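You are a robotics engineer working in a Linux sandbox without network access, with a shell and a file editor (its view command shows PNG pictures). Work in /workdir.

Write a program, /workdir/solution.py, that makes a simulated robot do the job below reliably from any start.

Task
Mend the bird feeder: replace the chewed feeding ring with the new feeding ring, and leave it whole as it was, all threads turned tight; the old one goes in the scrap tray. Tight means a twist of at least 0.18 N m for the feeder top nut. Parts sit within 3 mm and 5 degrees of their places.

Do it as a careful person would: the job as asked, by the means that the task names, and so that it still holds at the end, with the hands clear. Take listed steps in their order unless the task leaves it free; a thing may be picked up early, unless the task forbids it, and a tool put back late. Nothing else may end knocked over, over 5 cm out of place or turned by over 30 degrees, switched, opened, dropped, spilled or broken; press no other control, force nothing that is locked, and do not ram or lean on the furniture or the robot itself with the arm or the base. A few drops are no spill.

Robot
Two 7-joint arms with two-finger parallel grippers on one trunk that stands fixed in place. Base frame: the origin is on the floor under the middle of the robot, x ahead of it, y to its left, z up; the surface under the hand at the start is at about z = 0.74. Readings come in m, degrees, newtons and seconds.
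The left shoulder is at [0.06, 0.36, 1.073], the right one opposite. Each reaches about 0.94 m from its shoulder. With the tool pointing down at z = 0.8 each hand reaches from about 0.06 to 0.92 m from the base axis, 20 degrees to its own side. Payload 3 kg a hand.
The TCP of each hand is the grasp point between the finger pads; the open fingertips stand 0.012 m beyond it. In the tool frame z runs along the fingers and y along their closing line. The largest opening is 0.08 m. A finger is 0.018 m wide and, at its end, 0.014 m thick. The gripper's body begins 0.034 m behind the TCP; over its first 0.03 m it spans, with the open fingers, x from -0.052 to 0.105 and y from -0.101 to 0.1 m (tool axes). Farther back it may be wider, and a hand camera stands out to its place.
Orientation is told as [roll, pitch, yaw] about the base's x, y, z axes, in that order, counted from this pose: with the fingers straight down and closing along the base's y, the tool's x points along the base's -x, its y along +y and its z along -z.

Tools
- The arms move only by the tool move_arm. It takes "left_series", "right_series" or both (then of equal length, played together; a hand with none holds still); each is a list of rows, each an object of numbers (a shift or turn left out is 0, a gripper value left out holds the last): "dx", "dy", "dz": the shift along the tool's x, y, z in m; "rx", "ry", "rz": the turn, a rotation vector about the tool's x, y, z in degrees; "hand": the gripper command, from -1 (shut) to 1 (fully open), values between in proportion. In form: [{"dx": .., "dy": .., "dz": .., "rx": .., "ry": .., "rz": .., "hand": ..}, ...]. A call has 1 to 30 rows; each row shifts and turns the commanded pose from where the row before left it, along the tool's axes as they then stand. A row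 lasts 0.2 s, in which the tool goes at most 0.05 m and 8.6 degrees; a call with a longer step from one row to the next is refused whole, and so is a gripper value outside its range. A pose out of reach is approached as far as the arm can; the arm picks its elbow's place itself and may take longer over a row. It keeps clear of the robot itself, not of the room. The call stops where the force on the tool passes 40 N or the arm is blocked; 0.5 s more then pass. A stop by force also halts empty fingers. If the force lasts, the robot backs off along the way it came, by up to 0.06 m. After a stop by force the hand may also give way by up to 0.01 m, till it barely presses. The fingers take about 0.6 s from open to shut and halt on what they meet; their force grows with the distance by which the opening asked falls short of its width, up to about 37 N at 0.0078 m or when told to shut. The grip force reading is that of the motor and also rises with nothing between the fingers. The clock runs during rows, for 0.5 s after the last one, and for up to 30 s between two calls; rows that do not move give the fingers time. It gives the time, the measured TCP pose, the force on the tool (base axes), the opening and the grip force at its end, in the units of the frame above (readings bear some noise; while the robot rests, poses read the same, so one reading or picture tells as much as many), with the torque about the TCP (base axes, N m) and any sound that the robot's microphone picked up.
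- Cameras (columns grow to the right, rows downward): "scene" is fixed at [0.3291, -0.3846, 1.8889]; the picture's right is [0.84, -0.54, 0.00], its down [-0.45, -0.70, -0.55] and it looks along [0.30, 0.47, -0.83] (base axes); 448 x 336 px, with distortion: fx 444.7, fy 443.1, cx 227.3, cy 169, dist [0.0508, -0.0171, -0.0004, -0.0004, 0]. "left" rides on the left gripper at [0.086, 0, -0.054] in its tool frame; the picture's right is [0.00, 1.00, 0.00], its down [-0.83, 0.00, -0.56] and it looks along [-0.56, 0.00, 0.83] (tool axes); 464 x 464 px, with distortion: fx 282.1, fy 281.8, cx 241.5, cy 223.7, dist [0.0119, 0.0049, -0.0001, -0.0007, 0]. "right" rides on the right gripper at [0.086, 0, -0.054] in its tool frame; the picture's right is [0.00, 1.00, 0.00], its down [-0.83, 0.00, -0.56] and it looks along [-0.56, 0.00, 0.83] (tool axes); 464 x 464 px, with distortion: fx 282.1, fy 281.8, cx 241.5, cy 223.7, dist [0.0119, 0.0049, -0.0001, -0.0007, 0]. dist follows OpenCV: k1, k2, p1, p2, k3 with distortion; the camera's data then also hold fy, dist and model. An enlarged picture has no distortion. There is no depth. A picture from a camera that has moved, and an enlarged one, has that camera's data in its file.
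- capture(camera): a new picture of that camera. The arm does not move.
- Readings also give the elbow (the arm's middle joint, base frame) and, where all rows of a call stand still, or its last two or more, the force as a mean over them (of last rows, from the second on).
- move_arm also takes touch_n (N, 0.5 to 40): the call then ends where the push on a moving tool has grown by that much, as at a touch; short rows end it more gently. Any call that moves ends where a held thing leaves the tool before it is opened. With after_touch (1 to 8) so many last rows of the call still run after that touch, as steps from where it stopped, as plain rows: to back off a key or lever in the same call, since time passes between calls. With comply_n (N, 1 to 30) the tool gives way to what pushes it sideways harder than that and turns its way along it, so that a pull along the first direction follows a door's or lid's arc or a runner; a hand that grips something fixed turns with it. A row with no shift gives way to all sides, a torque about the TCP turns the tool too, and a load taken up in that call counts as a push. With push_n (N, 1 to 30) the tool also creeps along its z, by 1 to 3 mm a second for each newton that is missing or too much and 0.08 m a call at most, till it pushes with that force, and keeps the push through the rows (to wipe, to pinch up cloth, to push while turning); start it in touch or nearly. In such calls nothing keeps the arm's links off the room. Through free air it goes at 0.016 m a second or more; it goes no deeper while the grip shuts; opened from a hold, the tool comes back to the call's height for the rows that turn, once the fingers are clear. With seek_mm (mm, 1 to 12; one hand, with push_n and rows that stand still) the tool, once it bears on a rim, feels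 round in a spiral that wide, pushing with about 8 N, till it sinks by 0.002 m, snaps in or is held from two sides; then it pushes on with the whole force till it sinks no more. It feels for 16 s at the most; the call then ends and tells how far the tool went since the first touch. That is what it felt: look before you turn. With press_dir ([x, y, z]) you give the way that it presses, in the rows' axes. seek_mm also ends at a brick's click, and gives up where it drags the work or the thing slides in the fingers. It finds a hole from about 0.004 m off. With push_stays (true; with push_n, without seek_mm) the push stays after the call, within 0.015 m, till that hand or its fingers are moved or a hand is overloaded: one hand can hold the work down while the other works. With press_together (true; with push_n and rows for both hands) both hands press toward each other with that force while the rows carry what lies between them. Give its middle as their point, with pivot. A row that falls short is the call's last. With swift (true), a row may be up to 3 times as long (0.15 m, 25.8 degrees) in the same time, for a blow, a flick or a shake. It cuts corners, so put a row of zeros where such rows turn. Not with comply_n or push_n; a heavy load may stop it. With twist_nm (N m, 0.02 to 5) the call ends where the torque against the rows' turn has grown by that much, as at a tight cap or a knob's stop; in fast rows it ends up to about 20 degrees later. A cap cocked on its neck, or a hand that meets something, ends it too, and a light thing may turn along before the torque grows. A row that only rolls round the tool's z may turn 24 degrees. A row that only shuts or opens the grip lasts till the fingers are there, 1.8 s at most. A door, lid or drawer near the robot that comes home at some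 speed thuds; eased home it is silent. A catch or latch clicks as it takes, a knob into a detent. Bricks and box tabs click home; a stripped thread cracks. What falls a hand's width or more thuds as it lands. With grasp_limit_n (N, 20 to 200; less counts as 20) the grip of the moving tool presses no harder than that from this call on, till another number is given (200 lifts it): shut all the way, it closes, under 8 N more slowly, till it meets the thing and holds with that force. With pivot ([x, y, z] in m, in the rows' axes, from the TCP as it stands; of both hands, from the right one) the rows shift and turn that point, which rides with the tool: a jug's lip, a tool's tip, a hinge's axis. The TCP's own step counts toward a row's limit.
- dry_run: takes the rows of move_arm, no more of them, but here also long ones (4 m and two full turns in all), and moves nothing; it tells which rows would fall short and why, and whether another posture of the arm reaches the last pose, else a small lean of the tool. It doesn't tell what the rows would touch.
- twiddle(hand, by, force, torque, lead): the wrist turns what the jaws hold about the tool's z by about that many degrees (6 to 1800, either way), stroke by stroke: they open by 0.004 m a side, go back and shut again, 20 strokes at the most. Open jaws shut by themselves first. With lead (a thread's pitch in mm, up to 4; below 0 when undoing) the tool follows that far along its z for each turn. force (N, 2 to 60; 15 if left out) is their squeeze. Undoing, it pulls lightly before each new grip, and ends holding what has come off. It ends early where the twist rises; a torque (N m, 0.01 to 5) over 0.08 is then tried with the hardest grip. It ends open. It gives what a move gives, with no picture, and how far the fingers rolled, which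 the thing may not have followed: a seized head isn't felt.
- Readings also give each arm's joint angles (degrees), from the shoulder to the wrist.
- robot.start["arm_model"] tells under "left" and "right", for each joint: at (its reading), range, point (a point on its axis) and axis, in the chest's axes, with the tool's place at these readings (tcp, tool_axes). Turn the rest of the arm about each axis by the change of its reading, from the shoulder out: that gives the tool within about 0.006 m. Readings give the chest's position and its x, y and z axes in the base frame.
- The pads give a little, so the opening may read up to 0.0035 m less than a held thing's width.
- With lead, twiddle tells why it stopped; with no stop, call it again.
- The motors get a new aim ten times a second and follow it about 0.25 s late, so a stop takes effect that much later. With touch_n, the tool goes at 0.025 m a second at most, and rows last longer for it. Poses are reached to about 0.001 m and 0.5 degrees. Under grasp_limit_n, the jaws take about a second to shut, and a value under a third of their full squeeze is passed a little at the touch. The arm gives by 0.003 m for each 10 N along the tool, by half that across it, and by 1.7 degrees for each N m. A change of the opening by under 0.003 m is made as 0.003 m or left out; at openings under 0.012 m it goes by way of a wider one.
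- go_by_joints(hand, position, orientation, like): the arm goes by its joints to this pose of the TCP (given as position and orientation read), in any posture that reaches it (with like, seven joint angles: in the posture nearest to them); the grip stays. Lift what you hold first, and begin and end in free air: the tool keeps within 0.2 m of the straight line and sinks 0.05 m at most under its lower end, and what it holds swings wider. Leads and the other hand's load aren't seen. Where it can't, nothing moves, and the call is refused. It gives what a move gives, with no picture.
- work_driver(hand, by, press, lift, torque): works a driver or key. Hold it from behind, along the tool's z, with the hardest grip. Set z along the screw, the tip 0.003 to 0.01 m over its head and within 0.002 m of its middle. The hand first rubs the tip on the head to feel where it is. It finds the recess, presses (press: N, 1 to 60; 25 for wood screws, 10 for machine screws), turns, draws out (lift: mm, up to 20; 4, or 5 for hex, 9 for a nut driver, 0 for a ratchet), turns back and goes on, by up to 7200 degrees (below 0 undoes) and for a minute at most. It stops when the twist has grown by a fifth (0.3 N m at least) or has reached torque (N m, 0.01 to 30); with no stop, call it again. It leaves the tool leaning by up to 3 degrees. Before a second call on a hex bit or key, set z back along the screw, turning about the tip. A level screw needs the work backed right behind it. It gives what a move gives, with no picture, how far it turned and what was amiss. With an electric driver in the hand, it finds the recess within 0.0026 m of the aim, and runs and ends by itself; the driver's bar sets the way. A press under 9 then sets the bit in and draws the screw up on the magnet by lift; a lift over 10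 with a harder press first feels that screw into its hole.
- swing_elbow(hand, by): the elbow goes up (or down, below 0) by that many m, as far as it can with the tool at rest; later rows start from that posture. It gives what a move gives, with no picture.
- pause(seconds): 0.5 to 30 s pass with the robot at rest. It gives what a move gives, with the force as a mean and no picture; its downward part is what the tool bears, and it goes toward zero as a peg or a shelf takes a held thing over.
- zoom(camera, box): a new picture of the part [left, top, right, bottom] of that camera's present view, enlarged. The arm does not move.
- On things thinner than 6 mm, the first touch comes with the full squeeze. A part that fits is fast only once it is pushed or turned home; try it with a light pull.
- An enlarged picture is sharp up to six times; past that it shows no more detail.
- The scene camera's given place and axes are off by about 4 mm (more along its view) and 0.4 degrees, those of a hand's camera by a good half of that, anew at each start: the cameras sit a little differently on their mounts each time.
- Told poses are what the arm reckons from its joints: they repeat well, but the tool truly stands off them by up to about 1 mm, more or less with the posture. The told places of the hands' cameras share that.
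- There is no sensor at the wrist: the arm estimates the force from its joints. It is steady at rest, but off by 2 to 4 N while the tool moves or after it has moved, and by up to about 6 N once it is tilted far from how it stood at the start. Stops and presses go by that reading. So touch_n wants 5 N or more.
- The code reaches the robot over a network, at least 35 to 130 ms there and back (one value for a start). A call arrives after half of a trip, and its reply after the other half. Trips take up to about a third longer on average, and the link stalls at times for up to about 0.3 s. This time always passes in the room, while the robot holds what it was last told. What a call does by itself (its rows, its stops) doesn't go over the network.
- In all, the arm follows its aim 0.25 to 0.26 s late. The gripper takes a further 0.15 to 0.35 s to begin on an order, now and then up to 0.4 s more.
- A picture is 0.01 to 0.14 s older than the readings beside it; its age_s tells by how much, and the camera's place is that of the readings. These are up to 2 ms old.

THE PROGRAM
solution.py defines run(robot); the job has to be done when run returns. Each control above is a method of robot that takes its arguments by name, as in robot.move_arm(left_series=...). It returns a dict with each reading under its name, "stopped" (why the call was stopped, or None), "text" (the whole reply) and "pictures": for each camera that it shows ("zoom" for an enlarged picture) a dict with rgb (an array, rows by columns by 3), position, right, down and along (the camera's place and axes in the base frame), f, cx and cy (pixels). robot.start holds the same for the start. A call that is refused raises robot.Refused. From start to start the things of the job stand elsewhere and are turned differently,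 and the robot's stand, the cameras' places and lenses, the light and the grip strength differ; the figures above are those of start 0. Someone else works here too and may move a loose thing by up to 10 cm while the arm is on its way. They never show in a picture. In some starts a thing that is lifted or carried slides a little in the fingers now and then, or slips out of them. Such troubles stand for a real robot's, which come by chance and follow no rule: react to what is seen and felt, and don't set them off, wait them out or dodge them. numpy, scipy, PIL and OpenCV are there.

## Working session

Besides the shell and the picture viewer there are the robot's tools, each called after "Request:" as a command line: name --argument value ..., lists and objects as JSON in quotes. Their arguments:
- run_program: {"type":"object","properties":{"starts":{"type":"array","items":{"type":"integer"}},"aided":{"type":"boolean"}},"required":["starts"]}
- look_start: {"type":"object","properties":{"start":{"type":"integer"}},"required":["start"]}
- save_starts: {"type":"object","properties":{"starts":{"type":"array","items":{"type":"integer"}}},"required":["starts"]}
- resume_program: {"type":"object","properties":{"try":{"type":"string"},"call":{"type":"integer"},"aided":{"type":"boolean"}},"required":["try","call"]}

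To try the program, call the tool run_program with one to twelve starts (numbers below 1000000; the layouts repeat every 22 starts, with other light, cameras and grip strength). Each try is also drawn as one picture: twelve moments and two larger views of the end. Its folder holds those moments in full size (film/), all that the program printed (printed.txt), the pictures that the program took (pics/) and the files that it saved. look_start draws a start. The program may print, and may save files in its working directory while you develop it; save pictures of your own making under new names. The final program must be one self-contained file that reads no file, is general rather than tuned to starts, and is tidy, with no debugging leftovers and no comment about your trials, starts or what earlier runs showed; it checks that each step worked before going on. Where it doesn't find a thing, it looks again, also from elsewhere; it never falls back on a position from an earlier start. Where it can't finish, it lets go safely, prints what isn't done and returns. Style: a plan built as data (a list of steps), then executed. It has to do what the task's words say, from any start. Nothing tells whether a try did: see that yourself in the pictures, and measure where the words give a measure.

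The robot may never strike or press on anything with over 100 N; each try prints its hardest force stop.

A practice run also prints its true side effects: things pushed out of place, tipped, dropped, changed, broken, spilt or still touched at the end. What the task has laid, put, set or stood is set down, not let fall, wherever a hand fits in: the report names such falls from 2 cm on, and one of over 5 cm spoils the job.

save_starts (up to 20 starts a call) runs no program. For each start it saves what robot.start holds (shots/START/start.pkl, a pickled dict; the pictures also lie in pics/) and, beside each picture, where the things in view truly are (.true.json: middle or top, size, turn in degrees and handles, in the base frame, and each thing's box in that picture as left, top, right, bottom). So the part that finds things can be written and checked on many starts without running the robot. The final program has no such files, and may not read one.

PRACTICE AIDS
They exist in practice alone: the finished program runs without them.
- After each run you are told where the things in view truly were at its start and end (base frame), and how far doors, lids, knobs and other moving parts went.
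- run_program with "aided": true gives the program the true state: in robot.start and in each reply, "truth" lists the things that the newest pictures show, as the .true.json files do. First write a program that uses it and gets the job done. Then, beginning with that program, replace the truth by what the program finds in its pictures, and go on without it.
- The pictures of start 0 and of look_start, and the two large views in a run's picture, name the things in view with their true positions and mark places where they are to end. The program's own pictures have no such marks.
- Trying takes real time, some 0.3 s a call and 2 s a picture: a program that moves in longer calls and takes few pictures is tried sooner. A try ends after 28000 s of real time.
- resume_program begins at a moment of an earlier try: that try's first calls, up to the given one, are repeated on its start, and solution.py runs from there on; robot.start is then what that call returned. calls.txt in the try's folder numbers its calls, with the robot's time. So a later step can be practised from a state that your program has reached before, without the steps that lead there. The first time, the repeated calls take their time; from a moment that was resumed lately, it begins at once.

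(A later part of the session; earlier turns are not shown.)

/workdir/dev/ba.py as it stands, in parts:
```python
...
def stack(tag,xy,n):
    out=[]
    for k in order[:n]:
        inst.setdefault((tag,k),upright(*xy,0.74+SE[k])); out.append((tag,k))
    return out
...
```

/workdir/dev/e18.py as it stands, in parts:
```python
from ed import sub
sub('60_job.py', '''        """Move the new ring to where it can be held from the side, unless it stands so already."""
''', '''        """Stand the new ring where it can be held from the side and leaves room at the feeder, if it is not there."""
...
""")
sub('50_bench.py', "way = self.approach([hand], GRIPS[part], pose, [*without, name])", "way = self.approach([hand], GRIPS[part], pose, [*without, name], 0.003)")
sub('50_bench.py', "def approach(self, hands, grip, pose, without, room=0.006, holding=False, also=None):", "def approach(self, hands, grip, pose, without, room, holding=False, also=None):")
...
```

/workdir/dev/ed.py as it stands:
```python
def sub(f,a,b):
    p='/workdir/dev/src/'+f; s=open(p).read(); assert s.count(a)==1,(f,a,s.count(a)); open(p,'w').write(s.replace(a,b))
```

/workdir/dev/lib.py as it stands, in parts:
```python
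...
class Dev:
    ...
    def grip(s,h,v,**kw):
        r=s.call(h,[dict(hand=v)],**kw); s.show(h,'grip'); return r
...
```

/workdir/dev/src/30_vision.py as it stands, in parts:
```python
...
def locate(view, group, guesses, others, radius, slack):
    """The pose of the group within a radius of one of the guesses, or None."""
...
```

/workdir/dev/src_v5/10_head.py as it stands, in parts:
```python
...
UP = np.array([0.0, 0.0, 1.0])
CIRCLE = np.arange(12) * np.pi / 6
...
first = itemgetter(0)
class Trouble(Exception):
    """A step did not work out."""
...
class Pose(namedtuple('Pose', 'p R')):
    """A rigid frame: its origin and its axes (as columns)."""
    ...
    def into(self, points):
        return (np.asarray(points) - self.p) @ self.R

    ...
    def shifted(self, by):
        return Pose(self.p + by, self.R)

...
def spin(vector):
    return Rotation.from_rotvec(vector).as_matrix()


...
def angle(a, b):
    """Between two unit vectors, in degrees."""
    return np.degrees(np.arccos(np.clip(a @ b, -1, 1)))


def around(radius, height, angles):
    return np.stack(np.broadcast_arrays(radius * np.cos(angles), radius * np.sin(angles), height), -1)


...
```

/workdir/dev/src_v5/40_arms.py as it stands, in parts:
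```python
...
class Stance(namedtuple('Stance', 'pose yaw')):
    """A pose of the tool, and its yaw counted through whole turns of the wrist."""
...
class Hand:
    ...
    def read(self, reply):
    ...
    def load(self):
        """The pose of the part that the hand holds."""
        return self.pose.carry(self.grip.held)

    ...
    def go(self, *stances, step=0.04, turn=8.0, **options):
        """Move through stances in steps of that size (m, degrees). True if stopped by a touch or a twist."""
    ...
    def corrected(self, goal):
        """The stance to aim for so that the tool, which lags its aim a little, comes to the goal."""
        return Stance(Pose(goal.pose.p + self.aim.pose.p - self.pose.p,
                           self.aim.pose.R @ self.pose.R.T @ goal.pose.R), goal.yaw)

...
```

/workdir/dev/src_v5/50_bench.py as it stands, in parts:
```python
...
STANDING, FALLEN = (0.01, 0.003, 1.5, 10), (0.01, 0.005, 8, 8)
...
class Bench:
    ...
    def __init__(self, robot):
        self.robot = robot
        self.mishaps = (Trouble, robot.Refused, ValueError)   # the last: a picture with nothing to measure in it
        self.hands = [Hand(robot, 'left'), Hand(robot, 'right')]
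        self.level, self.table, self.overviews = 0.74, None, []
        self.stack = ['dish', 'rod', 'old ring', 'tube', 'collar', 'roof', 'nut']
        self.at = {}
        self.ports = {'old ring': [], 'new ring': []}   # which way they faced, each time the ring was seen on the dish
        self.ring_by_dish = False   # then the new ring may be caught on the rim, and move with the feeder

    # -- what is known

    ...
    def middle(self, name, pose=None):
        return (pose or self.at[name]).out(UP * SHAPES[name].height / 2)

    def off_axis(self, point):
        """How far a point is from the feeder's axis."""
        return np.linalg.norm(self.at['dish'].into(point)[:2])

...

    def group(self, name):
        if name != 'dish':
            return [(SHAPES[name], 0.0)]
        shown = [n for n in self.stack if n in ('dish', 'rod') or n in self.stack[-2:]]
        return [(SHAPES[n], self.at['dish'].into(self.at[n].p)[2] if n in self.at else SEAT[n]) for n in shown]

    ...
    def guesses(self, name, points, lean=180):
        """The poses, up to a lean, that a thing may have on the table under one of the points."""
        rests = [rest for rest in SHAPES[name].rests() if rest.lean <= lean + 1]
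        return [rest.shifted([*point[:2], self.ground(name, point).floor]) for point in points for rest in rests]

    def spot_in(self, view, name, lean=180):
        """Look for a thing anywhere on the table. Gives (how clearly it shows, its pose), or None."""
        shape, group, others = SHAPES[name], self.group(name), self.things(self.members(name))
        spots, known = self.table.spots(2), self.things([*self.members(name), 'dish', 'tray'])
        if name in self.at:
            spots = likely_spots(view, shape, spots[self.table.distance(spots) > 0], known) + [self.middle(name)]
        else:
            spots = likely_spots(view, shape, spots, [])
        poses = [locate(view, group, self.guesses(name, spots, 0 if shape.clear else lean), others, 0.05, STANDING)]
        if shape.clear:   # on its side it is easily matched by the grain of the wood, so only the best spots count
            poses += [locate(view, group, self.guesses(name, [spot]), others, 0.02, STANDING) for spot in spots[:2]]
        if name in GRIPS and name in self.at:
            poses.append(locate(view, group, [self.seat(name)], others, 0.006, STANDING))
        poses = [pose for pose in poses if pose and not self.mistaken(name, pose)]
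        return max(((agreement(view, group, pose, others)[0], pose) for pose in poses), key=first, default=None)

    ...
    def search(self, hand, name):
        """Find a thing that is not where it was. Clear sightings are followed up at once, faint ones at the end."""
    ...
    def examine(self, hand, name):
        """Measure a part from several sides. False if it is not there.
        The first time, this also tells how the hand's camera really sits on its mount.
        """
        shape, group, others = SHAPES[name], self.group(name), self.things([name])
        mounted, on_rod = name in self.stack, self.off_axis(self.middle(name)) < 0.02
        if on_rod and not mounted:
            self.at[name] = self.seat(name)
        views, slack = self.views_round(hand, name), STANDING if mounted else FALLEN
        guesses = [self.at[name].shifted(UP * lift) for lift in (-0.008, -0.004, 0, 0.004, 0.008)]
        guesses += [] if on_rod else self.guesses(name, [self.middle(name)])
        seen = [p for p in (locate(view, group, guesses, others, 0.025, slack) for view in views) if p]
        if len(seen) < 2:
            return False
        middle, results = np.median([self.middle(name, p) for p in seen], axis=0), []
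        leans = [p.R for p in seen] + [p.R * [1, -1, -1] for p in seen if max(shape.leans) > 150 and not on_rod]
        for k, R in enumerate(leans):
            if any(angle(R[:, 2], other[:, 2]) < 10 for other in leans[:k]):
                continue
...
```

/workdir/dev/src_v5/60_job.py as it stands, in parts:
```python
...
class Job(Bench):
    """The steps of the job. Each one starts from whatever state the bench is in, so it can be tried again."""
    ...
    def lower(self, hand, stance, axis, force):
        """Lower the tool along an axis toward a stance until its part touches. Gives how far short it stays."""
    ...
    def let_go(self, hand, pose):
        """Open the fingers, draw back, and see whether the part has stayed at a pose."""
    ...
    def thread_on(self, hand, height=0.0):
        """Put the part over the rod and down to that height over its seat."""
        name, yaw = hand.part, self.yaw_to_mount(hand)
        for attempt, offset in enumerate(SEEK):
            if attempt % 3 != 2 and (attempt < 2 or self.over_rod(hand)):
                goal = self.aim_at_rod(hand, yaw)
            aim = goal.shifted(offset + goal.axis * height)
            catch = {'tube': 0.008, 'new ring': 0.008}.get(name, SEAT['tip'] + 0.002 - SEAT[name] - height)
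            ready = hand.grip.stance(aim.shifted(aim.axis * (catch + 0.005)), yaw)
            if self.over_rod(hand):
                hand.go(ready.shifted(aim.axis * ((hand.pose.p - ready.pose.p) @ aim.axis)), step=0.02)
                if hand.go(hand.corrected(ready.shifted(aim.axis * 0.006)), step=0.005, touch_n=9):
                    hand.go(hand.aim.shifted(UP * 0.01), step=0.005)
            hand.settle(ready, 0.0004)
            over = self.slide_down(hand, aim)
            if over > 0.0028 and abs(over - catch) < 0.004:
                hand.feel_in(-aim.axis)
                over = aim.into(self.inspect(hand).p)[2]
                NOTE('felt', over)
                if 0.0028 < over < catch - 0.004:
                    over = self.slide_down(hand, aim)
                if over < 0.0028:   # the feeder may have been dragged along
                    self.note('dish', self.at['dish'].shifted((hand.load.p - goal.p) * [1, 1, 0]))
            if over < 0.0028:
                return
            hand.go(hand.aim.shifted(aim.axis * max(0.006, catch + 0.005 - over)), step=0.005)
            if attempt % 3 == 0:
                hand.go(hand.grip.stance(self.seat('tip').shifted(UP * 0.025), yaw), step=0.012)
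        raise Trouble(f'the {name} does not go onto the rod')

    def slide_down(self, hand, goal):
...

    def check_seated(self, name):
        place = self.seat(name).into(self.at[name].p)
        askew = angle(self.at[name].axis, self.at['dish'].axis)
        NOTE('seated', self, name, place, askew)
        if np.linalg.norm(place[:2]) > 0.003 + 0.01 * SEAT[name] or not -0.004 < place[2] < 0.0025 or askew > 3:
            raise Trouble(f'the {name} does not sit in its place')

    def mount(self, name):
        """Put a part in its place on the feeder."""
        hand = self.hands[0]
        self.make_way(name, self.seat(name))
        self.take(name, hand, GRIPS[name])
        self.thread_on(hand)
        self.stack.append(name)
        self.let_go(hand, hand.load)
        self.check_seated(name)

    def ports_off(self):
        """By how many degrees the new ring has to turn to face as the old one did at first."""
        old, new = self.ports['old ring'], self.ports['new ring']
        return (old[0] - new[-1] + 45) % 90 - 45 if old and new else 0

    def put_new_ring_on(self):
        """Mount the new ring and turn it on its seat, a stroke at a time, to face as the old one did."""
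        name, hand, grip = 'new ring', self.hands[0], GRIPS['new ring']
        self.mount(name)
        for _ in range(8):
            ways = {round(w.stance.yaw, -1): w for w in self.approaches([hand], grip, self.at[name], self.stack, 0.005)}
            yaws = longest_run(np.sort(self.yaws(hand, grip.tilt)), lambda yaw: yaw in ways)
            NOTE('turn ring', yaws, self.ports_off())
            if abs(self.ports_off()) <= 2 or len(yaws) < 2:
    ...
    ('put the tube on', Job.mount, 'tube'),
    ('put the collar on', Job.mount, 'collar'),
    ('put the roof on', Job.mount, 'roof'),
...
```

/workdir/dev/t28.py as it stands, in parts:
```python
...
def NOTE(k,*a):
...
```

```bash
cd /workdir/dev; cp -r src src_v6; cat > e21.py <<'E'
from ed import sub
sub('50_bench.py', '''        self.ring_by_dish = False   # then the new ring may be caught on the rim, and move with the feeder
''', '''        self.ring_by_dish = False   # then the new ring may be caught on the rim, and move with the feeder
        self.balked = set()         # the parts that would not go onto the rod
''')
sub('50_bench.py', '''    def spot_in(self, view, name, lean=180):
''', '''    def perches(self, name):
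        """The poses that a part may have on the rod: seated or, in the case of the tube, cocked in the ring."""
        seat = self.seat(name)
        leans = [lean for by in (7, 13) for lean in around(np.radians(by), 0.0, CIRCLE)] if name == 'tube' else []
        return [seat] + [Pose(seat.p + UP * 0.003, spin(lean)) for lean in leans]

    def spot_in(self, view, name, lean=180):
''')
sub('50_bench.py', "poses.append(locate(view, group, [self.seat(name)], others, 0.006, STANDING))", "poses.append(locate(view, group, self.perches(name), others, 0.006, STANDING))")
sub('50_bench.py', "guesses += [] if on_rod else self.guesses(name, [self.middle(name)])", "guesses += self.perches(name) if on_rod else self.guesses(name, [self.middle(name)])")
sub('60_job.py', '''        raise Trouble(f'the {name} does not go onto the rod')
''', '''        self.balked.add(name)
        raise Trouble(f'the {name} does not go onto the rod')
''')
sub('60_job.py', '''    def check_seated(self, name):
''', '''    def centre_tube(self, hand):
        """Nudge the tube, and the ring in which it stands, onto the rod's axis, for the collar to find its mouth."""
        seat = self.seat('tube')
        for _ in range(3):
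            NOTE('off centre', np.round(seat.into(hand.load.p) * 1000, 1))
            if self.off_axis(hand.load.p) < 0.0007:
                return
            stance = hand.grip.stance(seat, hand.aim.yaw)
            hand.go(hand.aim.shifted(seat.axis * 0.003), step=0.003)
            hand.go(hand.corrected(stance.shifted(seat.axis * 0.002)), step=0.003)
            self.lower(hand, stance, seat.axis, 7)

    def check_seated(self, name):
''')
sub('60_job.py', '''        self.thread_on(hand)
        self.stack.append(name)
        self.let_go(hand, hand.load)
        self.check_seated(name)
''', '''        self.thread_on(hand)
        if name == 'tube':
            self.centre_tube(hand)
        self.stack.append(name)
        self.let_go(hand, hand.load)
        self.check_seated(name)

    def put_collar_on(self):
        """Mount the collar. If it has balked, the tube may be cocked or off centre, and is mounted anew first."""
        if 'collar' in self.balked and 'collar' not in self.stack:
            if 'tube' in self.stack:
                self.stack.remove('tube')
            if not self.examine(self.hands[0], 'tube'):
                self.search(self.hands[0], 'tube')
            self.mount('tube')
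            self.balked.remove('collar')
        self.mount('collar')
''')
sub('60_job.py', "('put the collar on', Job.mount, 'collar'),", "('put the collar on', Job.put_collar_on),")
E
python e21.py; ./build.sh dev; cat build.sh
```

```text
#!/bin/bash
# build.sh dev [extra.py] | final
cd /workdir/dev
if [ "$1" = final ]; then cat src/*.py | grep -v "^ *NOTE(" > ../solution.py; else shift; cat src/*.py dbg.py "$@" > ../solution.py; fi
python -m py_compile ../solution.py
```

Request:
run_program --starts '[175,101,150,122]' --aided true

```text
start 175: the program ran to its end; ended at 724 s after 385 calls; force stops 0; side effects: none; picture: runs/063_start175/film.png
truly, at the start (base frame, m): bird feeder dish middle [0.66, 0.131, 0.821], turned -68.0 degrees; new feeding ring middle [0.576, 0.362, 0.758], turned -79.0 degrees; seed tube middle [0.66, 0.131, 0.816], turned -68.0 degrees; feeder roof middle [0.66, 0.131, 0.868], turned -68.0 degrees; feeder top nut middle [0.66, 0.131, 0.902], turned -68.0 degrees; chewed feeding ring middle [0.66, 0.131, 0.766], turned -68.0 degrees; feeder scrap top [0.75, -0.08, 0.744], turned -90.0 degrees; scrap tray middle [0.75, -0.08, 0.755], turned -90.0 degrees
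truly, at the end (base frame, m): bird feeder dish middle [0.66, 0.131, 0.821], turned -68.0 degrees; new feeding ring middle [0.661, 0.131, 0.766], turned -68.0 degrees; seed tube middle [0.661, 0.131, 0.816], turned -65.0 degrees; feeder roof middle [0.66, 0.131, 0.868], turned -69.0 degrees; feeder top nut middle [0.66, 0.131, 0.902], turned 5.0 degrees; chewed feeding ring middle [0.749, -0.082, 0.762], turned -60.0 degrees; feeder scrap top [0.75, -0.08, 0.744], turned -90.0 degrees
[385] The feeder is mended and the chewed ring is in the scrap tray.

start 101: the program ran to its end; ended at 687 s after 396 calls; force stops 0; side effects: none; picture: runs/063_start101/film.png
truly, at the start (base frame, m): bird feeder dish middle [0.533, 0.207, 0.821], turned -175.0 degrees; new feeding ring middle [0.671, 0.237, 0.758], turned -116.0 degrees; seed tube middle [0.533, 0.207, 0.816], turned -175.0 degrees; feeder roof middle [0.533, 0.207, 0.868], turned -175.0 degrees; feeder top nut middle [0.533, 0.207, 0.902], turned -175.0 degrees; chewed feeding ring middle [0.533, 0.207, 0.766], turned -175.0 degrees; feeder scrap top [0.6, -0.23, 0.744], turned -90.0 degrees; scrap tray middle [0.6, -0.23, 0.755], turned -90.0 degrees
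truly, at the end (base frame, m): bird feeder dish middle [0.537, 0.207, 0.821], turned -179.0 degrees; new feeding ring middle [0.537, 0.207, 0.766], turned -88.0 degrees; seed tube middle [0.536, 0.207, 0.816], turned -178.0 degrees; feeder roof middle [0.537, 0.207, 0.868], turned 177.0 degrees; feeder top nut middle [0.537, 0.207, 0.902], turned 8.0 degrees; chewed feeding ring middle [0.6, -0.231, 0.762], turned -176.0 degrees; feeder scrap top [0.6, -0.23, 0.744], turned -90.0 degrees
[396] The feeder is mended and the chewed ring is in the scrap tray.

start 150: the program ran to its end; ended at 676 s after 382 calls; force stops 0; side effects: none; picture: runs/063_start150/film.png
truly, at the start (base frame, m): bird feeder dish middle [0.684, 0.13, 0.821], turned -159.0 degrees; new feeding ring middle [0.85, 0.2, 0.758], turned -112.0 degrees; seed tube middle [0.684, 0.13, 0.816], turned -159.0 degrees; feeder roof middle [0.684, 0.13, 0.868], turned -159.0 degrees; feeder top nut middle [0.684, 0.13, 0.902], turned -159.0 degrees; chewed feeding ring middle [0.684, 0.13, 0.766], turned -159.0 degrees; feeder scrap top [0.75, -0.18, 0.744], turned -90.0 degrees; scrap tray middle [0.75, -0.18, 0.755], turned -90.0 degrees
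truly, at the end (base frame, m): bird feeder dish middle [0.688, 0.129, 0.821], turned -159.0 degrees; new feeding ring middle [0.687, 0.128, 0.766], turned -70.0 degrees; seed tube middle [0.687, 0.128, 0.816], turned -160.0 degrees; feeder roof middle [0.688, 0.13, 0.868], turned -160.0 degrees; feeder top nut middle [0.688, 0.129, 0.902], turned -88.0 degrees; chewed feeding ring middle [0.75, -0.181, 0.762], turned -140.0 degrees; feeder scrap top [0.75, -0.18, 0.744], turned -90.0 degrees
[167] Trouble: the new ring slipped out of the fingers.
[382] The feeder is mended and the chewed ring is in the scrap tray.

start 122: the program ran to its end; ended at 654 s after 371 calls; force stops 0; side effects: none; picture: runs/063_start122/film.png
truly, at the start (base frame, m): bird feeder dish middle [0.723, -0.044, 0.821], turned -114.0 degrees; new feeding ring middle [0.774, 0.275, 0.758], turned -87.0 degrees; seed tube middle [0.723, -0.044, 0.816], turned -114.0 degrees; feeder roof middle [0.723, -0.044, 0.868], turned -114.0 degrees; feeder top nut middle [0.723, -0.044, 0.902], turned -114.0 degrees; chewed feeding ring middle [0.723, -0.044, 0.766], turned -114.0 degrees; feeder scrap top [0.75, -0.28, 0.744], turned -90.0 degrees; scrap tray middle [0.75, -0.28, 0.755], turned -90.0 degrees
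truly, at the end (base frame, m): bird feeder dish middle [0.728, -0.05, 0.821], turned -115.0 degrees; new feeding ring middle [0.729, -0.05, 0.766], turned -114.0 degrees; seed tube middle [0.728, -0.049, 0.816], turned -114.0 degrees; feeder roof middle [0.728, -0.05, 0.868], turned -56.0 degrees; feeder top nut middle [0.728, -0.05, 0.902], turned -42.0 degrees; chewed feeding ring middle [0.751, -0.28, 0.762], turned -112.0 degrees; feeder scrap top [0.75, -0.28, 0.744], turned -90.0 degrees
[371] The feeder is mended and the chewed ring is in the scrap tray.
```

```bash
cd /workdir; for s in 175 101 150 122; do echo == $s; sed -n '/STEP put the tube on/,/STEP put the roof on/p' runs/063_start$s/log.txt | grep -E "seen (tip|new ring|tube)|centre|lowered|seated|touch_n': 7" | cut -c1-140; done; sed -n 286,330p runs/062_start175/calls.txt | paste - - - -
```

```text
== 175
[186 330s]  seen tube [0.7813 0.2501 0.7411] lean 0.3 0.82/1.00 err [0.1 1.1 1.1] tilt 0 yaw -68.0
[194 341s]  seen tip [0.6602 0.1316 0.9005] lean 0.0 0.78/1.00 err [0.2 0.6 0.9] tilt 0 yaw -68.0
[194 341s]  seen new ring [0.6614 0.1314 0.7494] lean 0.0 0.91/0.97 err [0.4 1.4 1.4] tilt 0 yaw -68.0
[199 353s]   mv l [0.6601 0.1349 0.8409] yaw 110 d [ 0.2 -0.2  8. ] F [-2.5 -1.1 -0.6] T [ 0.1  -0.12  0.63] w 0.0466 {'touch_n': 7} stopped
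[199 353s]  lowered tube -0.3
[199 353s] off centre [ 1.   0.1 -0.3]
[202 356s]   mv l [0.6593 0.1349 0.8408] yaw 110 d [ 0.3 -0.1  8. ] F [-1.8 -0.8 -0.7] T [ 0.24 -0.06  0.56] w 0.0466 {'touch_n': 7} stopped
[202 356s]  lowered tube -0.4
[202 356s] off centre [ 0.5 -0.4 -0.4]
[206 360s]  seen tube [0.6604 0.1316 0.7771] lean 0.3 0.89/1.00 err [0.2 1.6 1.1] tilt 0 yaw -69.0
[206 360s]  seated tube [ 0.2  0.1 -0.2] 0.0
[216 377s]  seen tip [0.6599 0.1321 0.9005] lean 0.0 0.82/1.00 err [-0.1  1.1  0.9] tilt 0 yaw -68.0
[222 388s]   mv l [0.6607 0.1312 0.8703] yaw -0 d [-0.2 -0.8  7.5] F [-0.4 -1.5  1.3] T [ 0.2  -0.15  0.06] w 0.0529 {'touch_n': 7} stopped 
[222 388s]  lowered collar -0.1
[226 392s]  seated collar [ 0.4 -0.4  0. ] 0.0
== 101
[221 385s]  seen tube [ 0.5393 -0.0505  0.7393] lean 0.4 0.86/1.00 err [ 0.6  0.5 -0.7] tilt 0 yaw -166.0
[229 396s]  seen tip [0.5306 0.2083 0.9009] lean 0.0 0.65/1.00 err [0.6 0.3 1.3] tilt 0 yaw -176.0
[229 396s]  seen new ring [0.5295 0.2077 0.7489] lean 0.0 0.88/0.97 err [-0.5 -0.3  0.9] tilt 0 yaw -84.0
[236 411s]   mv l [0.5281 0.2111 0.8389] yaw 110 d [0.9 0.3 8.5] F [-0.4  1.3 -2.9] T [-0.5  -0.28 -0.13] w 0.0479 {'touch_n': 7} stopped in
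[236 411s]  lowered tube -1.9
[237 411s] off centre [-0.4 -0.9 -1.9]
[240 415s]   mv l [0.529  0.2122 0.839 ] yaw 110 d [0.4 0.1 7.6] F [-0.9  0.6 -3.3] T [-0.89 -0.29 -0.23] w 0.0479 {'touch_n': 7} stopped in
[240 415s]  lowered tube -1.8
[240 415s] off centre [ 0.5  0.2 -1.8]
[244 419s]  seen tube [0.5299 0.2087 0.7763] lean 0.5 0.87/1.00 err [1.2 0.6 0.3] tilt 0 yaw -175.0
[244 419s]  seated tube [-0.7  0.3 -1.4] 0.0
[254 435s]  seen tip [0.5308 0.208  0.9009] lean 0.0 0.73/1.00 err [ 0.8 -0.   1.3] tilt 0 yaw -176.0
[258 442s]  lowered collar 26.2
[264 447s]  seen tip [0.5308 0.208  0.901 ] lean 0.0 0.67/1.00 err [0.8 0.  1.4] tilt 0 yaw -176.0
[270 458s]   mv l [0.5311 0.2078 0.8688] yaw 0 d [ 0.4 -0.4  6.3] F [ 0.5 -0.3  0. ] T [ 0.03 -0.19  0.  ] w 0.0529 {'touch_n': 7} stopped i
[270 458s]  lowered collar -2.1
[275 462s]  seated collar [-0.3  0.3 -2.1] 0.0
== 150
[218 376s]  seen tube [0.7604 0.47   0.741 ] lean 0.4 0.83/1.00 err [0.2 0.1 1. ] tilt 0 yaw -159.0
[226 388s]  seen tip [0.6856 0.1304 0.9012] lean 0.0 0.79/1.00 err [ 0.6 -0.6  1.6] tilt 0 yaw -159.0
[226 388s]  seen new ring [0.6869 0.1304 0.7494] lean 0.0 0.90/0.94 err [ 0.9 -0.6  1.4] tilt 0 yaw -72.0
[233 403s]   mv l [0.6857 0.1335 0.8394] yaw 110 d [ 0.2 -1.3  8.3] F [ 2.5 -0.3  2.4] T [0.04 0.04 0.14] w 0.0468 {'touch_n': 7} stopped in
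[233 403s]  lowered tube -1.1
[233 403s] off centre [ 1.6  0.1 -1.1]
[236 406s]   mv l [0.684  0.1336 0.8391] yaw 110 d [-0.   0.2  7.5] F [ 3.  -0.9  0.6] T [-0.03  0.07  0.19] w 0.0468 {'touch_n': 7} stopped
[236 406s]  lowered tube -1.4
[236 406s] off centre [-0.2  0.2 -1.4]
[240 410s]  seen tube [0.6853 0.1312 0.7771] lean 0.3 0.88/1.00 err [0.  0.1 1.1] tilt 0 yaw -160.0
[240 410s]  seated tube [-0.4  0.7 -0.8] 0.0
[250 427s]  seen tip [0.6856 0.131  0.9012] lean 0.0 0.72/1.00 err [0.6 0.  1.6] tilt 0 yaw -159.0
[257 439s]   mv l [0.6851 0.1307 0.8707] yaw -0 d [ 0.2 -1.   8. ] F [ 1.  -0.6  1.4] T [-0.06  0.2   0.18] w 0.0509 {'touch_n': 7} stopped 
[257 439s]  lowered collar -0.5
[261 443s]  seated collar [-0.8  0.2 -0.9] 0.0
== 122
[203 343s]  seen tube [ 0.6002 -0.1287  0.7419] lean 0.3 0.87/1.00 err [0.  0.2 1.9] tilt 0 yaw -102.0
[211 354s]  seen tip [ 0.7242 -0.0467  0.9014] lean 0.0 0.83/1.00 err [0.2 0.3 1.8] tilt 0 yaw -112.0
[211 354s]  seen new ring [ 0.7253 -0.0467  0.7498] lean 0.0 0.88/0.94 err [0.3 0.3 1.8] tilt 0 yaw -111.0
[219 371s]   mv l [ 0.7248 -0.0436  0.8406] yaw 110 d [ 1.1 -0.7  8.6] F [0.7 0.6 3.3] T [-0.09  0.14  0.  ] w 0.0478 {'touch_n': 7} stopped
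[219 371s]  lowered tube -1.1
[219 371s] off centre [ 1.7  0.1 -1.1]
[222 375s]   mv l [ 0.7236 -0.043   0.8407] yaw 110 d [-0.   0.3  7.8] F [ 1.3 -0.2  2.8] T [-0.14  0.09 -0.08] w 0.0478 {'touch_n': 7} stop
[222 375s]  lowered tube -1.0
[222 375s] off centre [ 0.1  0.5 -1. ]
[226 378s]  seen tube [ 0.7237 -0.0461  0.7774] lean 0.3 0.92/1.00 err [-0.4  0.7  1.4] tilt 0 yaw -110.0
[226 378s]  seated tube [-0.5  0.6 -0.8] 0.0
[236 395s]  seen tip [ 0.7239 -0.0471  0.9014] lean 0.0 0.83/1.00 err [-0.1 -0.1  1.8] tilt 0 yaw -112.0
[243 408s]   mv l [ 0.7233 -0.0483  0.8709] yaw 60 d [ 0.7 -0.   9.2] F [-1.6 -0.2  1.1] T [ 0.01 -0.21  0.17] w 0.0528 {'touch_n': 7} stopp
[243 408s]  lowered collar -0.5
[247 412s]  seated collar [-0.2 -0.7 -0.9] 0.0
286 479.8 s move_arm	287 481.1 s move_arm	288 481.2 s zoom	289 482.5 s move_arm
290 482.6 s zoom	291 484.2 s move_arm	292 486.4 s move_arm	293 488.0 s move_arm
294 489.6 s move_arm	295 489.8 s zoom	296 493.5 s move_arm	297 493.6 s zoom
298 493.9 s zoom	299 495.6 s move_arm	300 497.0 s move_arm	301 498.0 s move_arm
302 499.6 s move_arm	303 502.6 s move_arm	304 502.7 s zoom	305 505.5 s move_arm
306 506.8 s move_arm	307 508.6 s move_arm	308 508.7 s zoom	309 509.0 s zoom
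310 510.7 s move_arm	311 512.1 s move_arm	312 513.2 s move_arm	313 516.1 s move_arm
314 516.2 s zoom	315 519.0 s move_arm	316 520.0 s move_arm	317 521.2 s move_arm
318 522.2 s move_arm	319 525.2 s move_arm	320 525.3 s zoom	321 528.1 s move_arm
322 530.0 s move_arm	323 530.1 s zoom	324 530.5 s zoom	325 532.4 s move_arm
326 533.8 s move_arm	327 534.8 s move_arm	328 536.6 s move_arm	329 538.2 s move_arm
330 539.8 s move_arm			
```

```bash
cd /workdir/dev; python mkres.py 063_start175 'put the collar on' 'put the roof on'; cat > x6.py <<'E'
_restore=restore
def restore(robot):
    now=robot.start; job=_restore(robot)
    for h in job.hands:
        h.aim=Stance(h.pose,0); h.read(now); h.aim=h.stance
    job.balked={'collar'}
    return job
E
./build.sh dev res.py x6.py
```

```text
resume 063_start175 call 206 put the collar on
```

Request:
resume_program --try "062_start175" --call 288 --aided true

```text
start 175: the program ran to its end; ended at 2097 s after 691 calls; force stops 0; side effects: none; picture: runs/064_start175/film.png
truly, at the start (base frame, m): bird feeder dish middle [0.66, 0.131, 0.821], turned -68.0 degrees; new feeding ring middle [0.576, 0.362, 0.758], turned -79.0 degrees; seed tube middle [0.66, 0.131, 0.816], turned -68.0 degrees; feeder roof middle [0.66, 0.131, 0.868], turned -68.0 degrees; feeder top nut middle [0.66, 0.131, 0.902], turned -68.0 degrees; chewed feeding ring middle [0.66, 0.131, 0.766], turned -68.0 degrees; feeder scrap top [0.75, -0.08, 0.744], turned -90.0 degrees; scrap tray middle [0.75, -0.08, 0.755], turned -90.0 degrees
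truly, at the end (base frame, m): bird feeder dish middle [0.66, 0.13, 0.821], turned -68.0 degrees; new feeding ring middle [0.66, 0.131, 0.766], turned -68.0 degrees; seed tube middle [0.662, 0.126, 0.821], turned -71.0 degrees; tube collar middle [0.679, 0.39, 0.749], turned -68.0 degrees; feeder roof middle [0.561, -0.031, 0.762], turned -68.0 degrees; feeder top nut middle [0.68, 0.289, 0.752], turned -28.0 degrees; chewed feeding ring middle [0.501, 0.089, 0.758], turned -58.0 degrees; feeder scrap top [0.75, -0.08, 0.744], turned -90.0 degrees
[298] Trouble: the hand did not get to the tube.
[372] Trouble: the hand did not get to the tube.
[466] Trouble: the hand did not get to the tube.
[556] Trouble: the hand did not get to the tube.
[638] Trouble: the hand did not get to the tube.
[732] Trouble: the hand did not get to the tube.
[812] Trouble: the hand did not get to the tube.
[896] Trouble: the hand did not get to the tube.
[897] Not done: put the collar on; put the roof on.
```

```bash
cd /workdir; sed -n 1,60p runs/064_start175/log.txt | cut -c1-230; ls runs/064_start175
```

```text
[206 0s] STEP put the collar on cpu 1
[214 495s] exam tube left cam [2.1 1.6 2.2] [0.6588 0.1372 0.7836] axis [ 0.0758 -0.2748  0.9585] lean 16.6 [('10', 0.09, 0.05), ('17', 0.78, 0.74)] err [-0.2  0.2  0.9] tilt 17 yaw -71.0
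[214 495s]  way tube left tilt 65 yaw 110 lean 17 lands 0
[216 502s]  seen dish None None 0.39/0.00 
[217 502s]  sighted dish ('0.38', array([0.455 , 0.0951, 0.7411]), 'lean 1', 'err [-205.1  -35.7    0.7] tilt 0 yaw -68.0')
[219 509s]  sighted dish None
[221 515s]  sighted dish None
[223 518s]  sighted dish ('0.41', array([0.6591, 0.1306, 0.7411]), 'lean 0', 'err [-0.9  0.7  0.7] tilt 0 yaw -68.0')
[225 522s]  sighted dish ('0.44', array([0.6586, 0.1298, 0.7407]), 'lean 0', 'err [-1.2  0.   0.3] tilt 0 yaw -68.0')
[227 527s]  seen dish [0.6599 0.1321 0.7408] lean 0.3 0.45/0.40 err [-0.1  1.7  0.4] tilt 0 yaw -68.0
[227 527s]  way tube left tilt 65 yaw 110 lean 17 lands 0
[229 532s]  seen dish None None 0.39/0.00 
[230 532s]  sighted dish None
[232 539s]  sighted dish None
[234 544s]  sighted dish ('0.42', array([0.6594, 0.1317, 0.7415]), 'lean 0', 'err [-0.6  1.9  1.1] tilt 0 yaw -68.0')
[236 549s]  sighted dish None
[238 553s]  sighted dish None
[240 557s]  sighted dish ('0.67', array([0.6573, 0.1312, 0.741 ]), 'lean 0', 'err [-2.3  1.2  0.6] tilt 0 yaw -68.0')
[242 562s]  seen dish [0.6597 0.1318 0.7411] lean 0.1 0.43/0.40 err [-0.4  1.9  0.7] tilt 0 yaw -68.0
[242 562s]  way tube left tilt 65 yaw 110 lean 17 lands 0
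[244 567s]  seen dish None None 0.40/0.04 
[245 567s]  sighted dish None
[247 574s]  sighted dish None
[249 580s]  sighted dish None
[251 583s]  sighted dish ('0.46', array([0.6591, 0.1307, 0.7409]), 'lean 0', 'err [-0.8  0.7  0.5] tilt 0 yaw -68.0')
[253 587s]  sighted dish None
[255 592s]  sighted dish ('0.65', array([0.6573, 0.1315, 0.741 ]), 'lean 0', 'err [-2.3  1.2  0.6] tilt 0 yaw -68.0')
[257 597s]  seen dish [0.6598 0.1322 0.7408] lean 0.3 0.47/0.40 err [-0.1  1.8  0.4] tilt 0 yaw -68.0
[257 597s]  way tube left tilt 65 yaw 110 lean 17 lands 0
[259 602s]  seen dish None None 0.40/0.04 
[260 602s]  sighted dish None
[262 609s]  sighted dish None
[264 614s]  sighted dish None
[266 618s]  sighted dish None
[268 622s]  sighted dish None
[270 626s]  sighted dish ('0.62', array([0.6573, 0.1316, 0.7418]), 'lean 0', 'err [-2.3  1.2  1.4] tilt 0 yaw -68.0')
[272 631s]  seen dish [0.66   0.1321 0.7408] lean 0.3 0.47/0.41 err [0.  1.7 0.4] tilt 0 yaw -68.0
[272 631s]  way tube left tilt 65 yaw 110 lean 17 lands 0
[274 637s]  seen dish None None 0.38/0.01 
[275 637s]  sighted dish None
[277 643s]  sighted dish None
[279 648s]  sighted dish ('0.44', array([0.6589, 0.132 , 0.742 ]), 'lean 1', 'err [-2.6  3.2  1.5] tilt 0 yaw -68.0')
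[281 652s]  sighted dish None
[283 656s]  sighted dish None
[285 660s]  sighted dish ('0.65', array([0.6569, 0.1315, 0.7414]), 'lean 0', 'err [-2.7  1.2  1. ] tilt 0 yaw -68.0')
[287 666s]  seen dish [0.66   0.1319 0.7407] lean 0.3 0.47/0.41 err [0.  1.5 0.3] tilt 0 yaw -68.0
[287 666s]  way tube left tilt 65 yaw 110 lean 17 lands 0
[289 672s]  seen dish None None 0.41/0.04 
[290 672s]  sighted dish None
[292 679s]  sighted dish ('0.39', array([0.969 , 0.5303, 0.7414]), 'lean 0', 'err [308.7 400.4   1. ] tilt 0 yaw -68.0')
[294 685s]  sighted dish ('0.45', array([0.6592, 0.1315, 0.7415]), 'lean 0', 'err [-0.9  2.   1.1] tilt 0 yaw -68.0')
[296 688s]  sighted dish ('0.44', array([0.6589, 0.1307, 0.741 ]), 'lean 0', 'err [-1.   0.8  0.6] tilt 0 yaw -68.0')
[298 693s]  seen dish [0.6599 0.1323 0.7409] lean 0.2 0.45/0.44 err [-0.2  2.   0.5] tilt 0 yaw -68.0
[298 693s] Trouble: the hand did not get to the tube.
[306 707s] exam tube left cam [2.1 1.6 2.2] [0.6587 0.1373 0.7835] axis [ 0.0765 -0.2748  0.9585] lean 16.6 [('10', 0.08, -0.01), ('17', 0.74, 0.7)] err [-0.2  0.3  0.9] tilt 17 yaw -71.0
[306 707s]  way tube left tilt 65 yaw 110 lean 17 lands 0
[308 714s]  seen dish None None 0.42/0.00 
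[309 714s]  sighted dish None
[311 720s]  sighted dish None
[313 726s]  sighted dish ('0.42', array([0.6593, 0.1318, 0.7412]), 'lean 1', 'err [-2.1  3.3  0.8] tilt 0 yaw -68.0')
calls.txt
film
film.png
fits0.jpg
fits1.jpg
fits10.jpg
fits11.jpg
fits12.jpg
fits2.jpg
fits3.jpg
fits4.jpg
fits5.jpg
fits6.jpg
fits7.jpg
fits8.jpg
fits9.jpg
log.txt
pics
printed.txt
snaps.pkl
solution.py
```

```bash
cd /workdir; for f in runs/061_*/log.txt runs/063_*/log.txt; do echo $f $(sed -n '/STEP take the collar off/,/STEP take the chewed/p' $f | grep -E "seen dish" | sed -E 's/.*lean [0-9.]+ //; s/ err.*//' | tr '\n' '|'); done | cut -c1-260
```

```text
runs/061_start100/log.txt 0.79/0.96|0.80/0.77|
runs/061_start159/log.txt 0.75/0.96|0.62/0.82|0.67/0.69|0.75/0.60|
runs/063_start101/log.txt 0.78/1.00|0.81/0.65|
runs/063_start122/log.txt 0.83/0.99|0.80/0.74|
runs/063_start150/log.txt 0.74/1.00|0.77/0.61|
runs/063_start175/log.txt 0.79/0.96|0.79/0.80|
```

View /workdir/runs/064_start175/fits0.jpg

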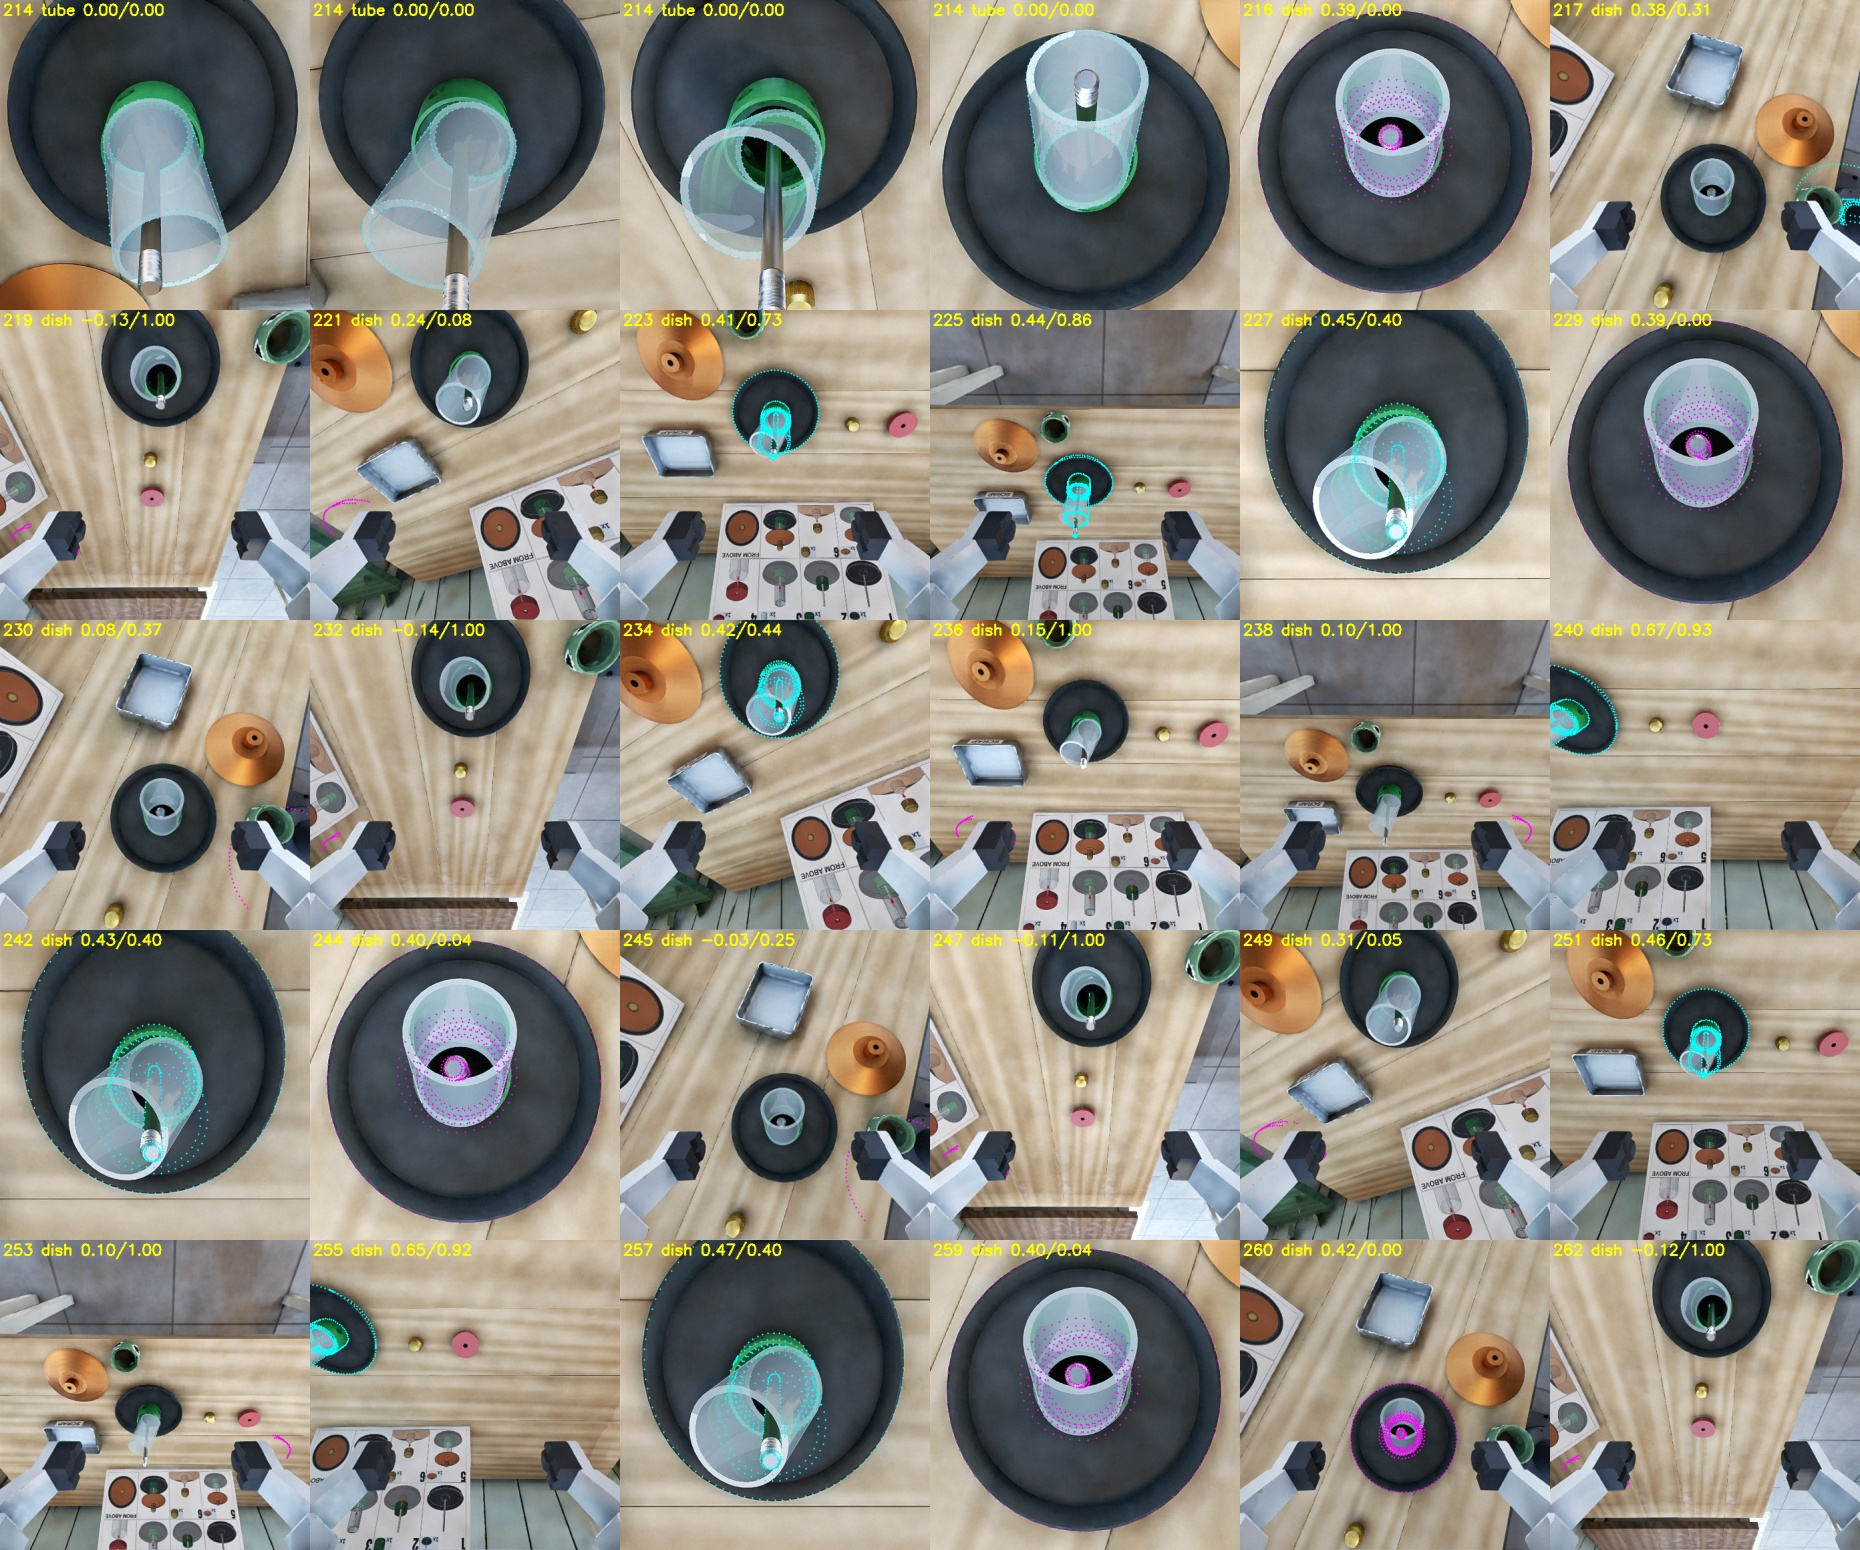

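```bash
cd /workdir/dev; cat > e22.py <<'E'
from ed import sub
sub('50_bench.py', '''        shown = [n for n in self.stack if n in ('dish', 'rod') or n in self.stack[-2:]]
''', '''        cocked = 'dish' in self.at and angle(self.at[self.stack[-1]].axis, self.at['dish'].axis) > 4
        shown = self.stack[:2] + ([] if cocked else self.stack[2:][-2:])
''')
sub('50_bench.py', '''    def group(self, name):
''', '''    def group(self, name):
        """The shapes by which a thing is found. The dish goes with its rod and, if they sit straight, its top parts."""
''')
E
python e22.py; ./build.sh dev res.py x6.py
```

```text
(no output)
```

Request:
resume_program --try "062_start175" --call 288 --aided true

```text
start 175: the program ran to its end; ended at 659 s after 100 calls; force stops 0; side effects: none; picture: runs/065_start175/film.png
truly, at the start (base frame, m): bird feeder dish middle [0.66, 0.131, 0.821], turned -68.0 degrees; new feeding ring middle [0.576, 0.362, 0.758], turned -79.0 degrees; seed tube middle [0.66, 0.131, 0.816], turned -68.0 degrees; feeder roof middle [0.66, 0.131, 0.868], turned -68.0 degrees; feeder top nut middle [0.66, 0.131, 0.902], turned -68.0 degrees; chewed feeding ring middle [0.66, 0.131, 0.766], turned -68.0 degrees; feeder scrap top [0.75, -0.08, 0.744], turned -90.0 degrees; scrap tray middle [0.75, -0.08, 0.755], turned -90.0 degrees
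truly, at the end (base frame, m): bird feeder dish middle [0.66, 0.13, 0.821], turned -68.0 degrees; new feeding ring middle [0.66, 0.131, 0.766], turned -68.0 degrees; seed tube middle [0.66, 0.131, 0.816], turned -71.0 degrees; feeder roof middle [0.661, 0.131, 0.868], turned -67.0 degrees; feeder top nut middle [0.68, 0.289, 0.752], turned -28.0 degrees; chewed feeding ring middle [0.501, 0.089, 0.758], turned -58.0 degrees; feeder scrap top [0.75, -0.08, 0.744], turned -90.0 degrees; scrap tray middle [0.75, -0.08, 0.755], turned -90.0 degrees; bird feeder leaflet middle [1.017, 0.188, 0.873], turned -89.0 degrees
[306] The feeder is mended and the chewed ring is in the scrap tray.
```

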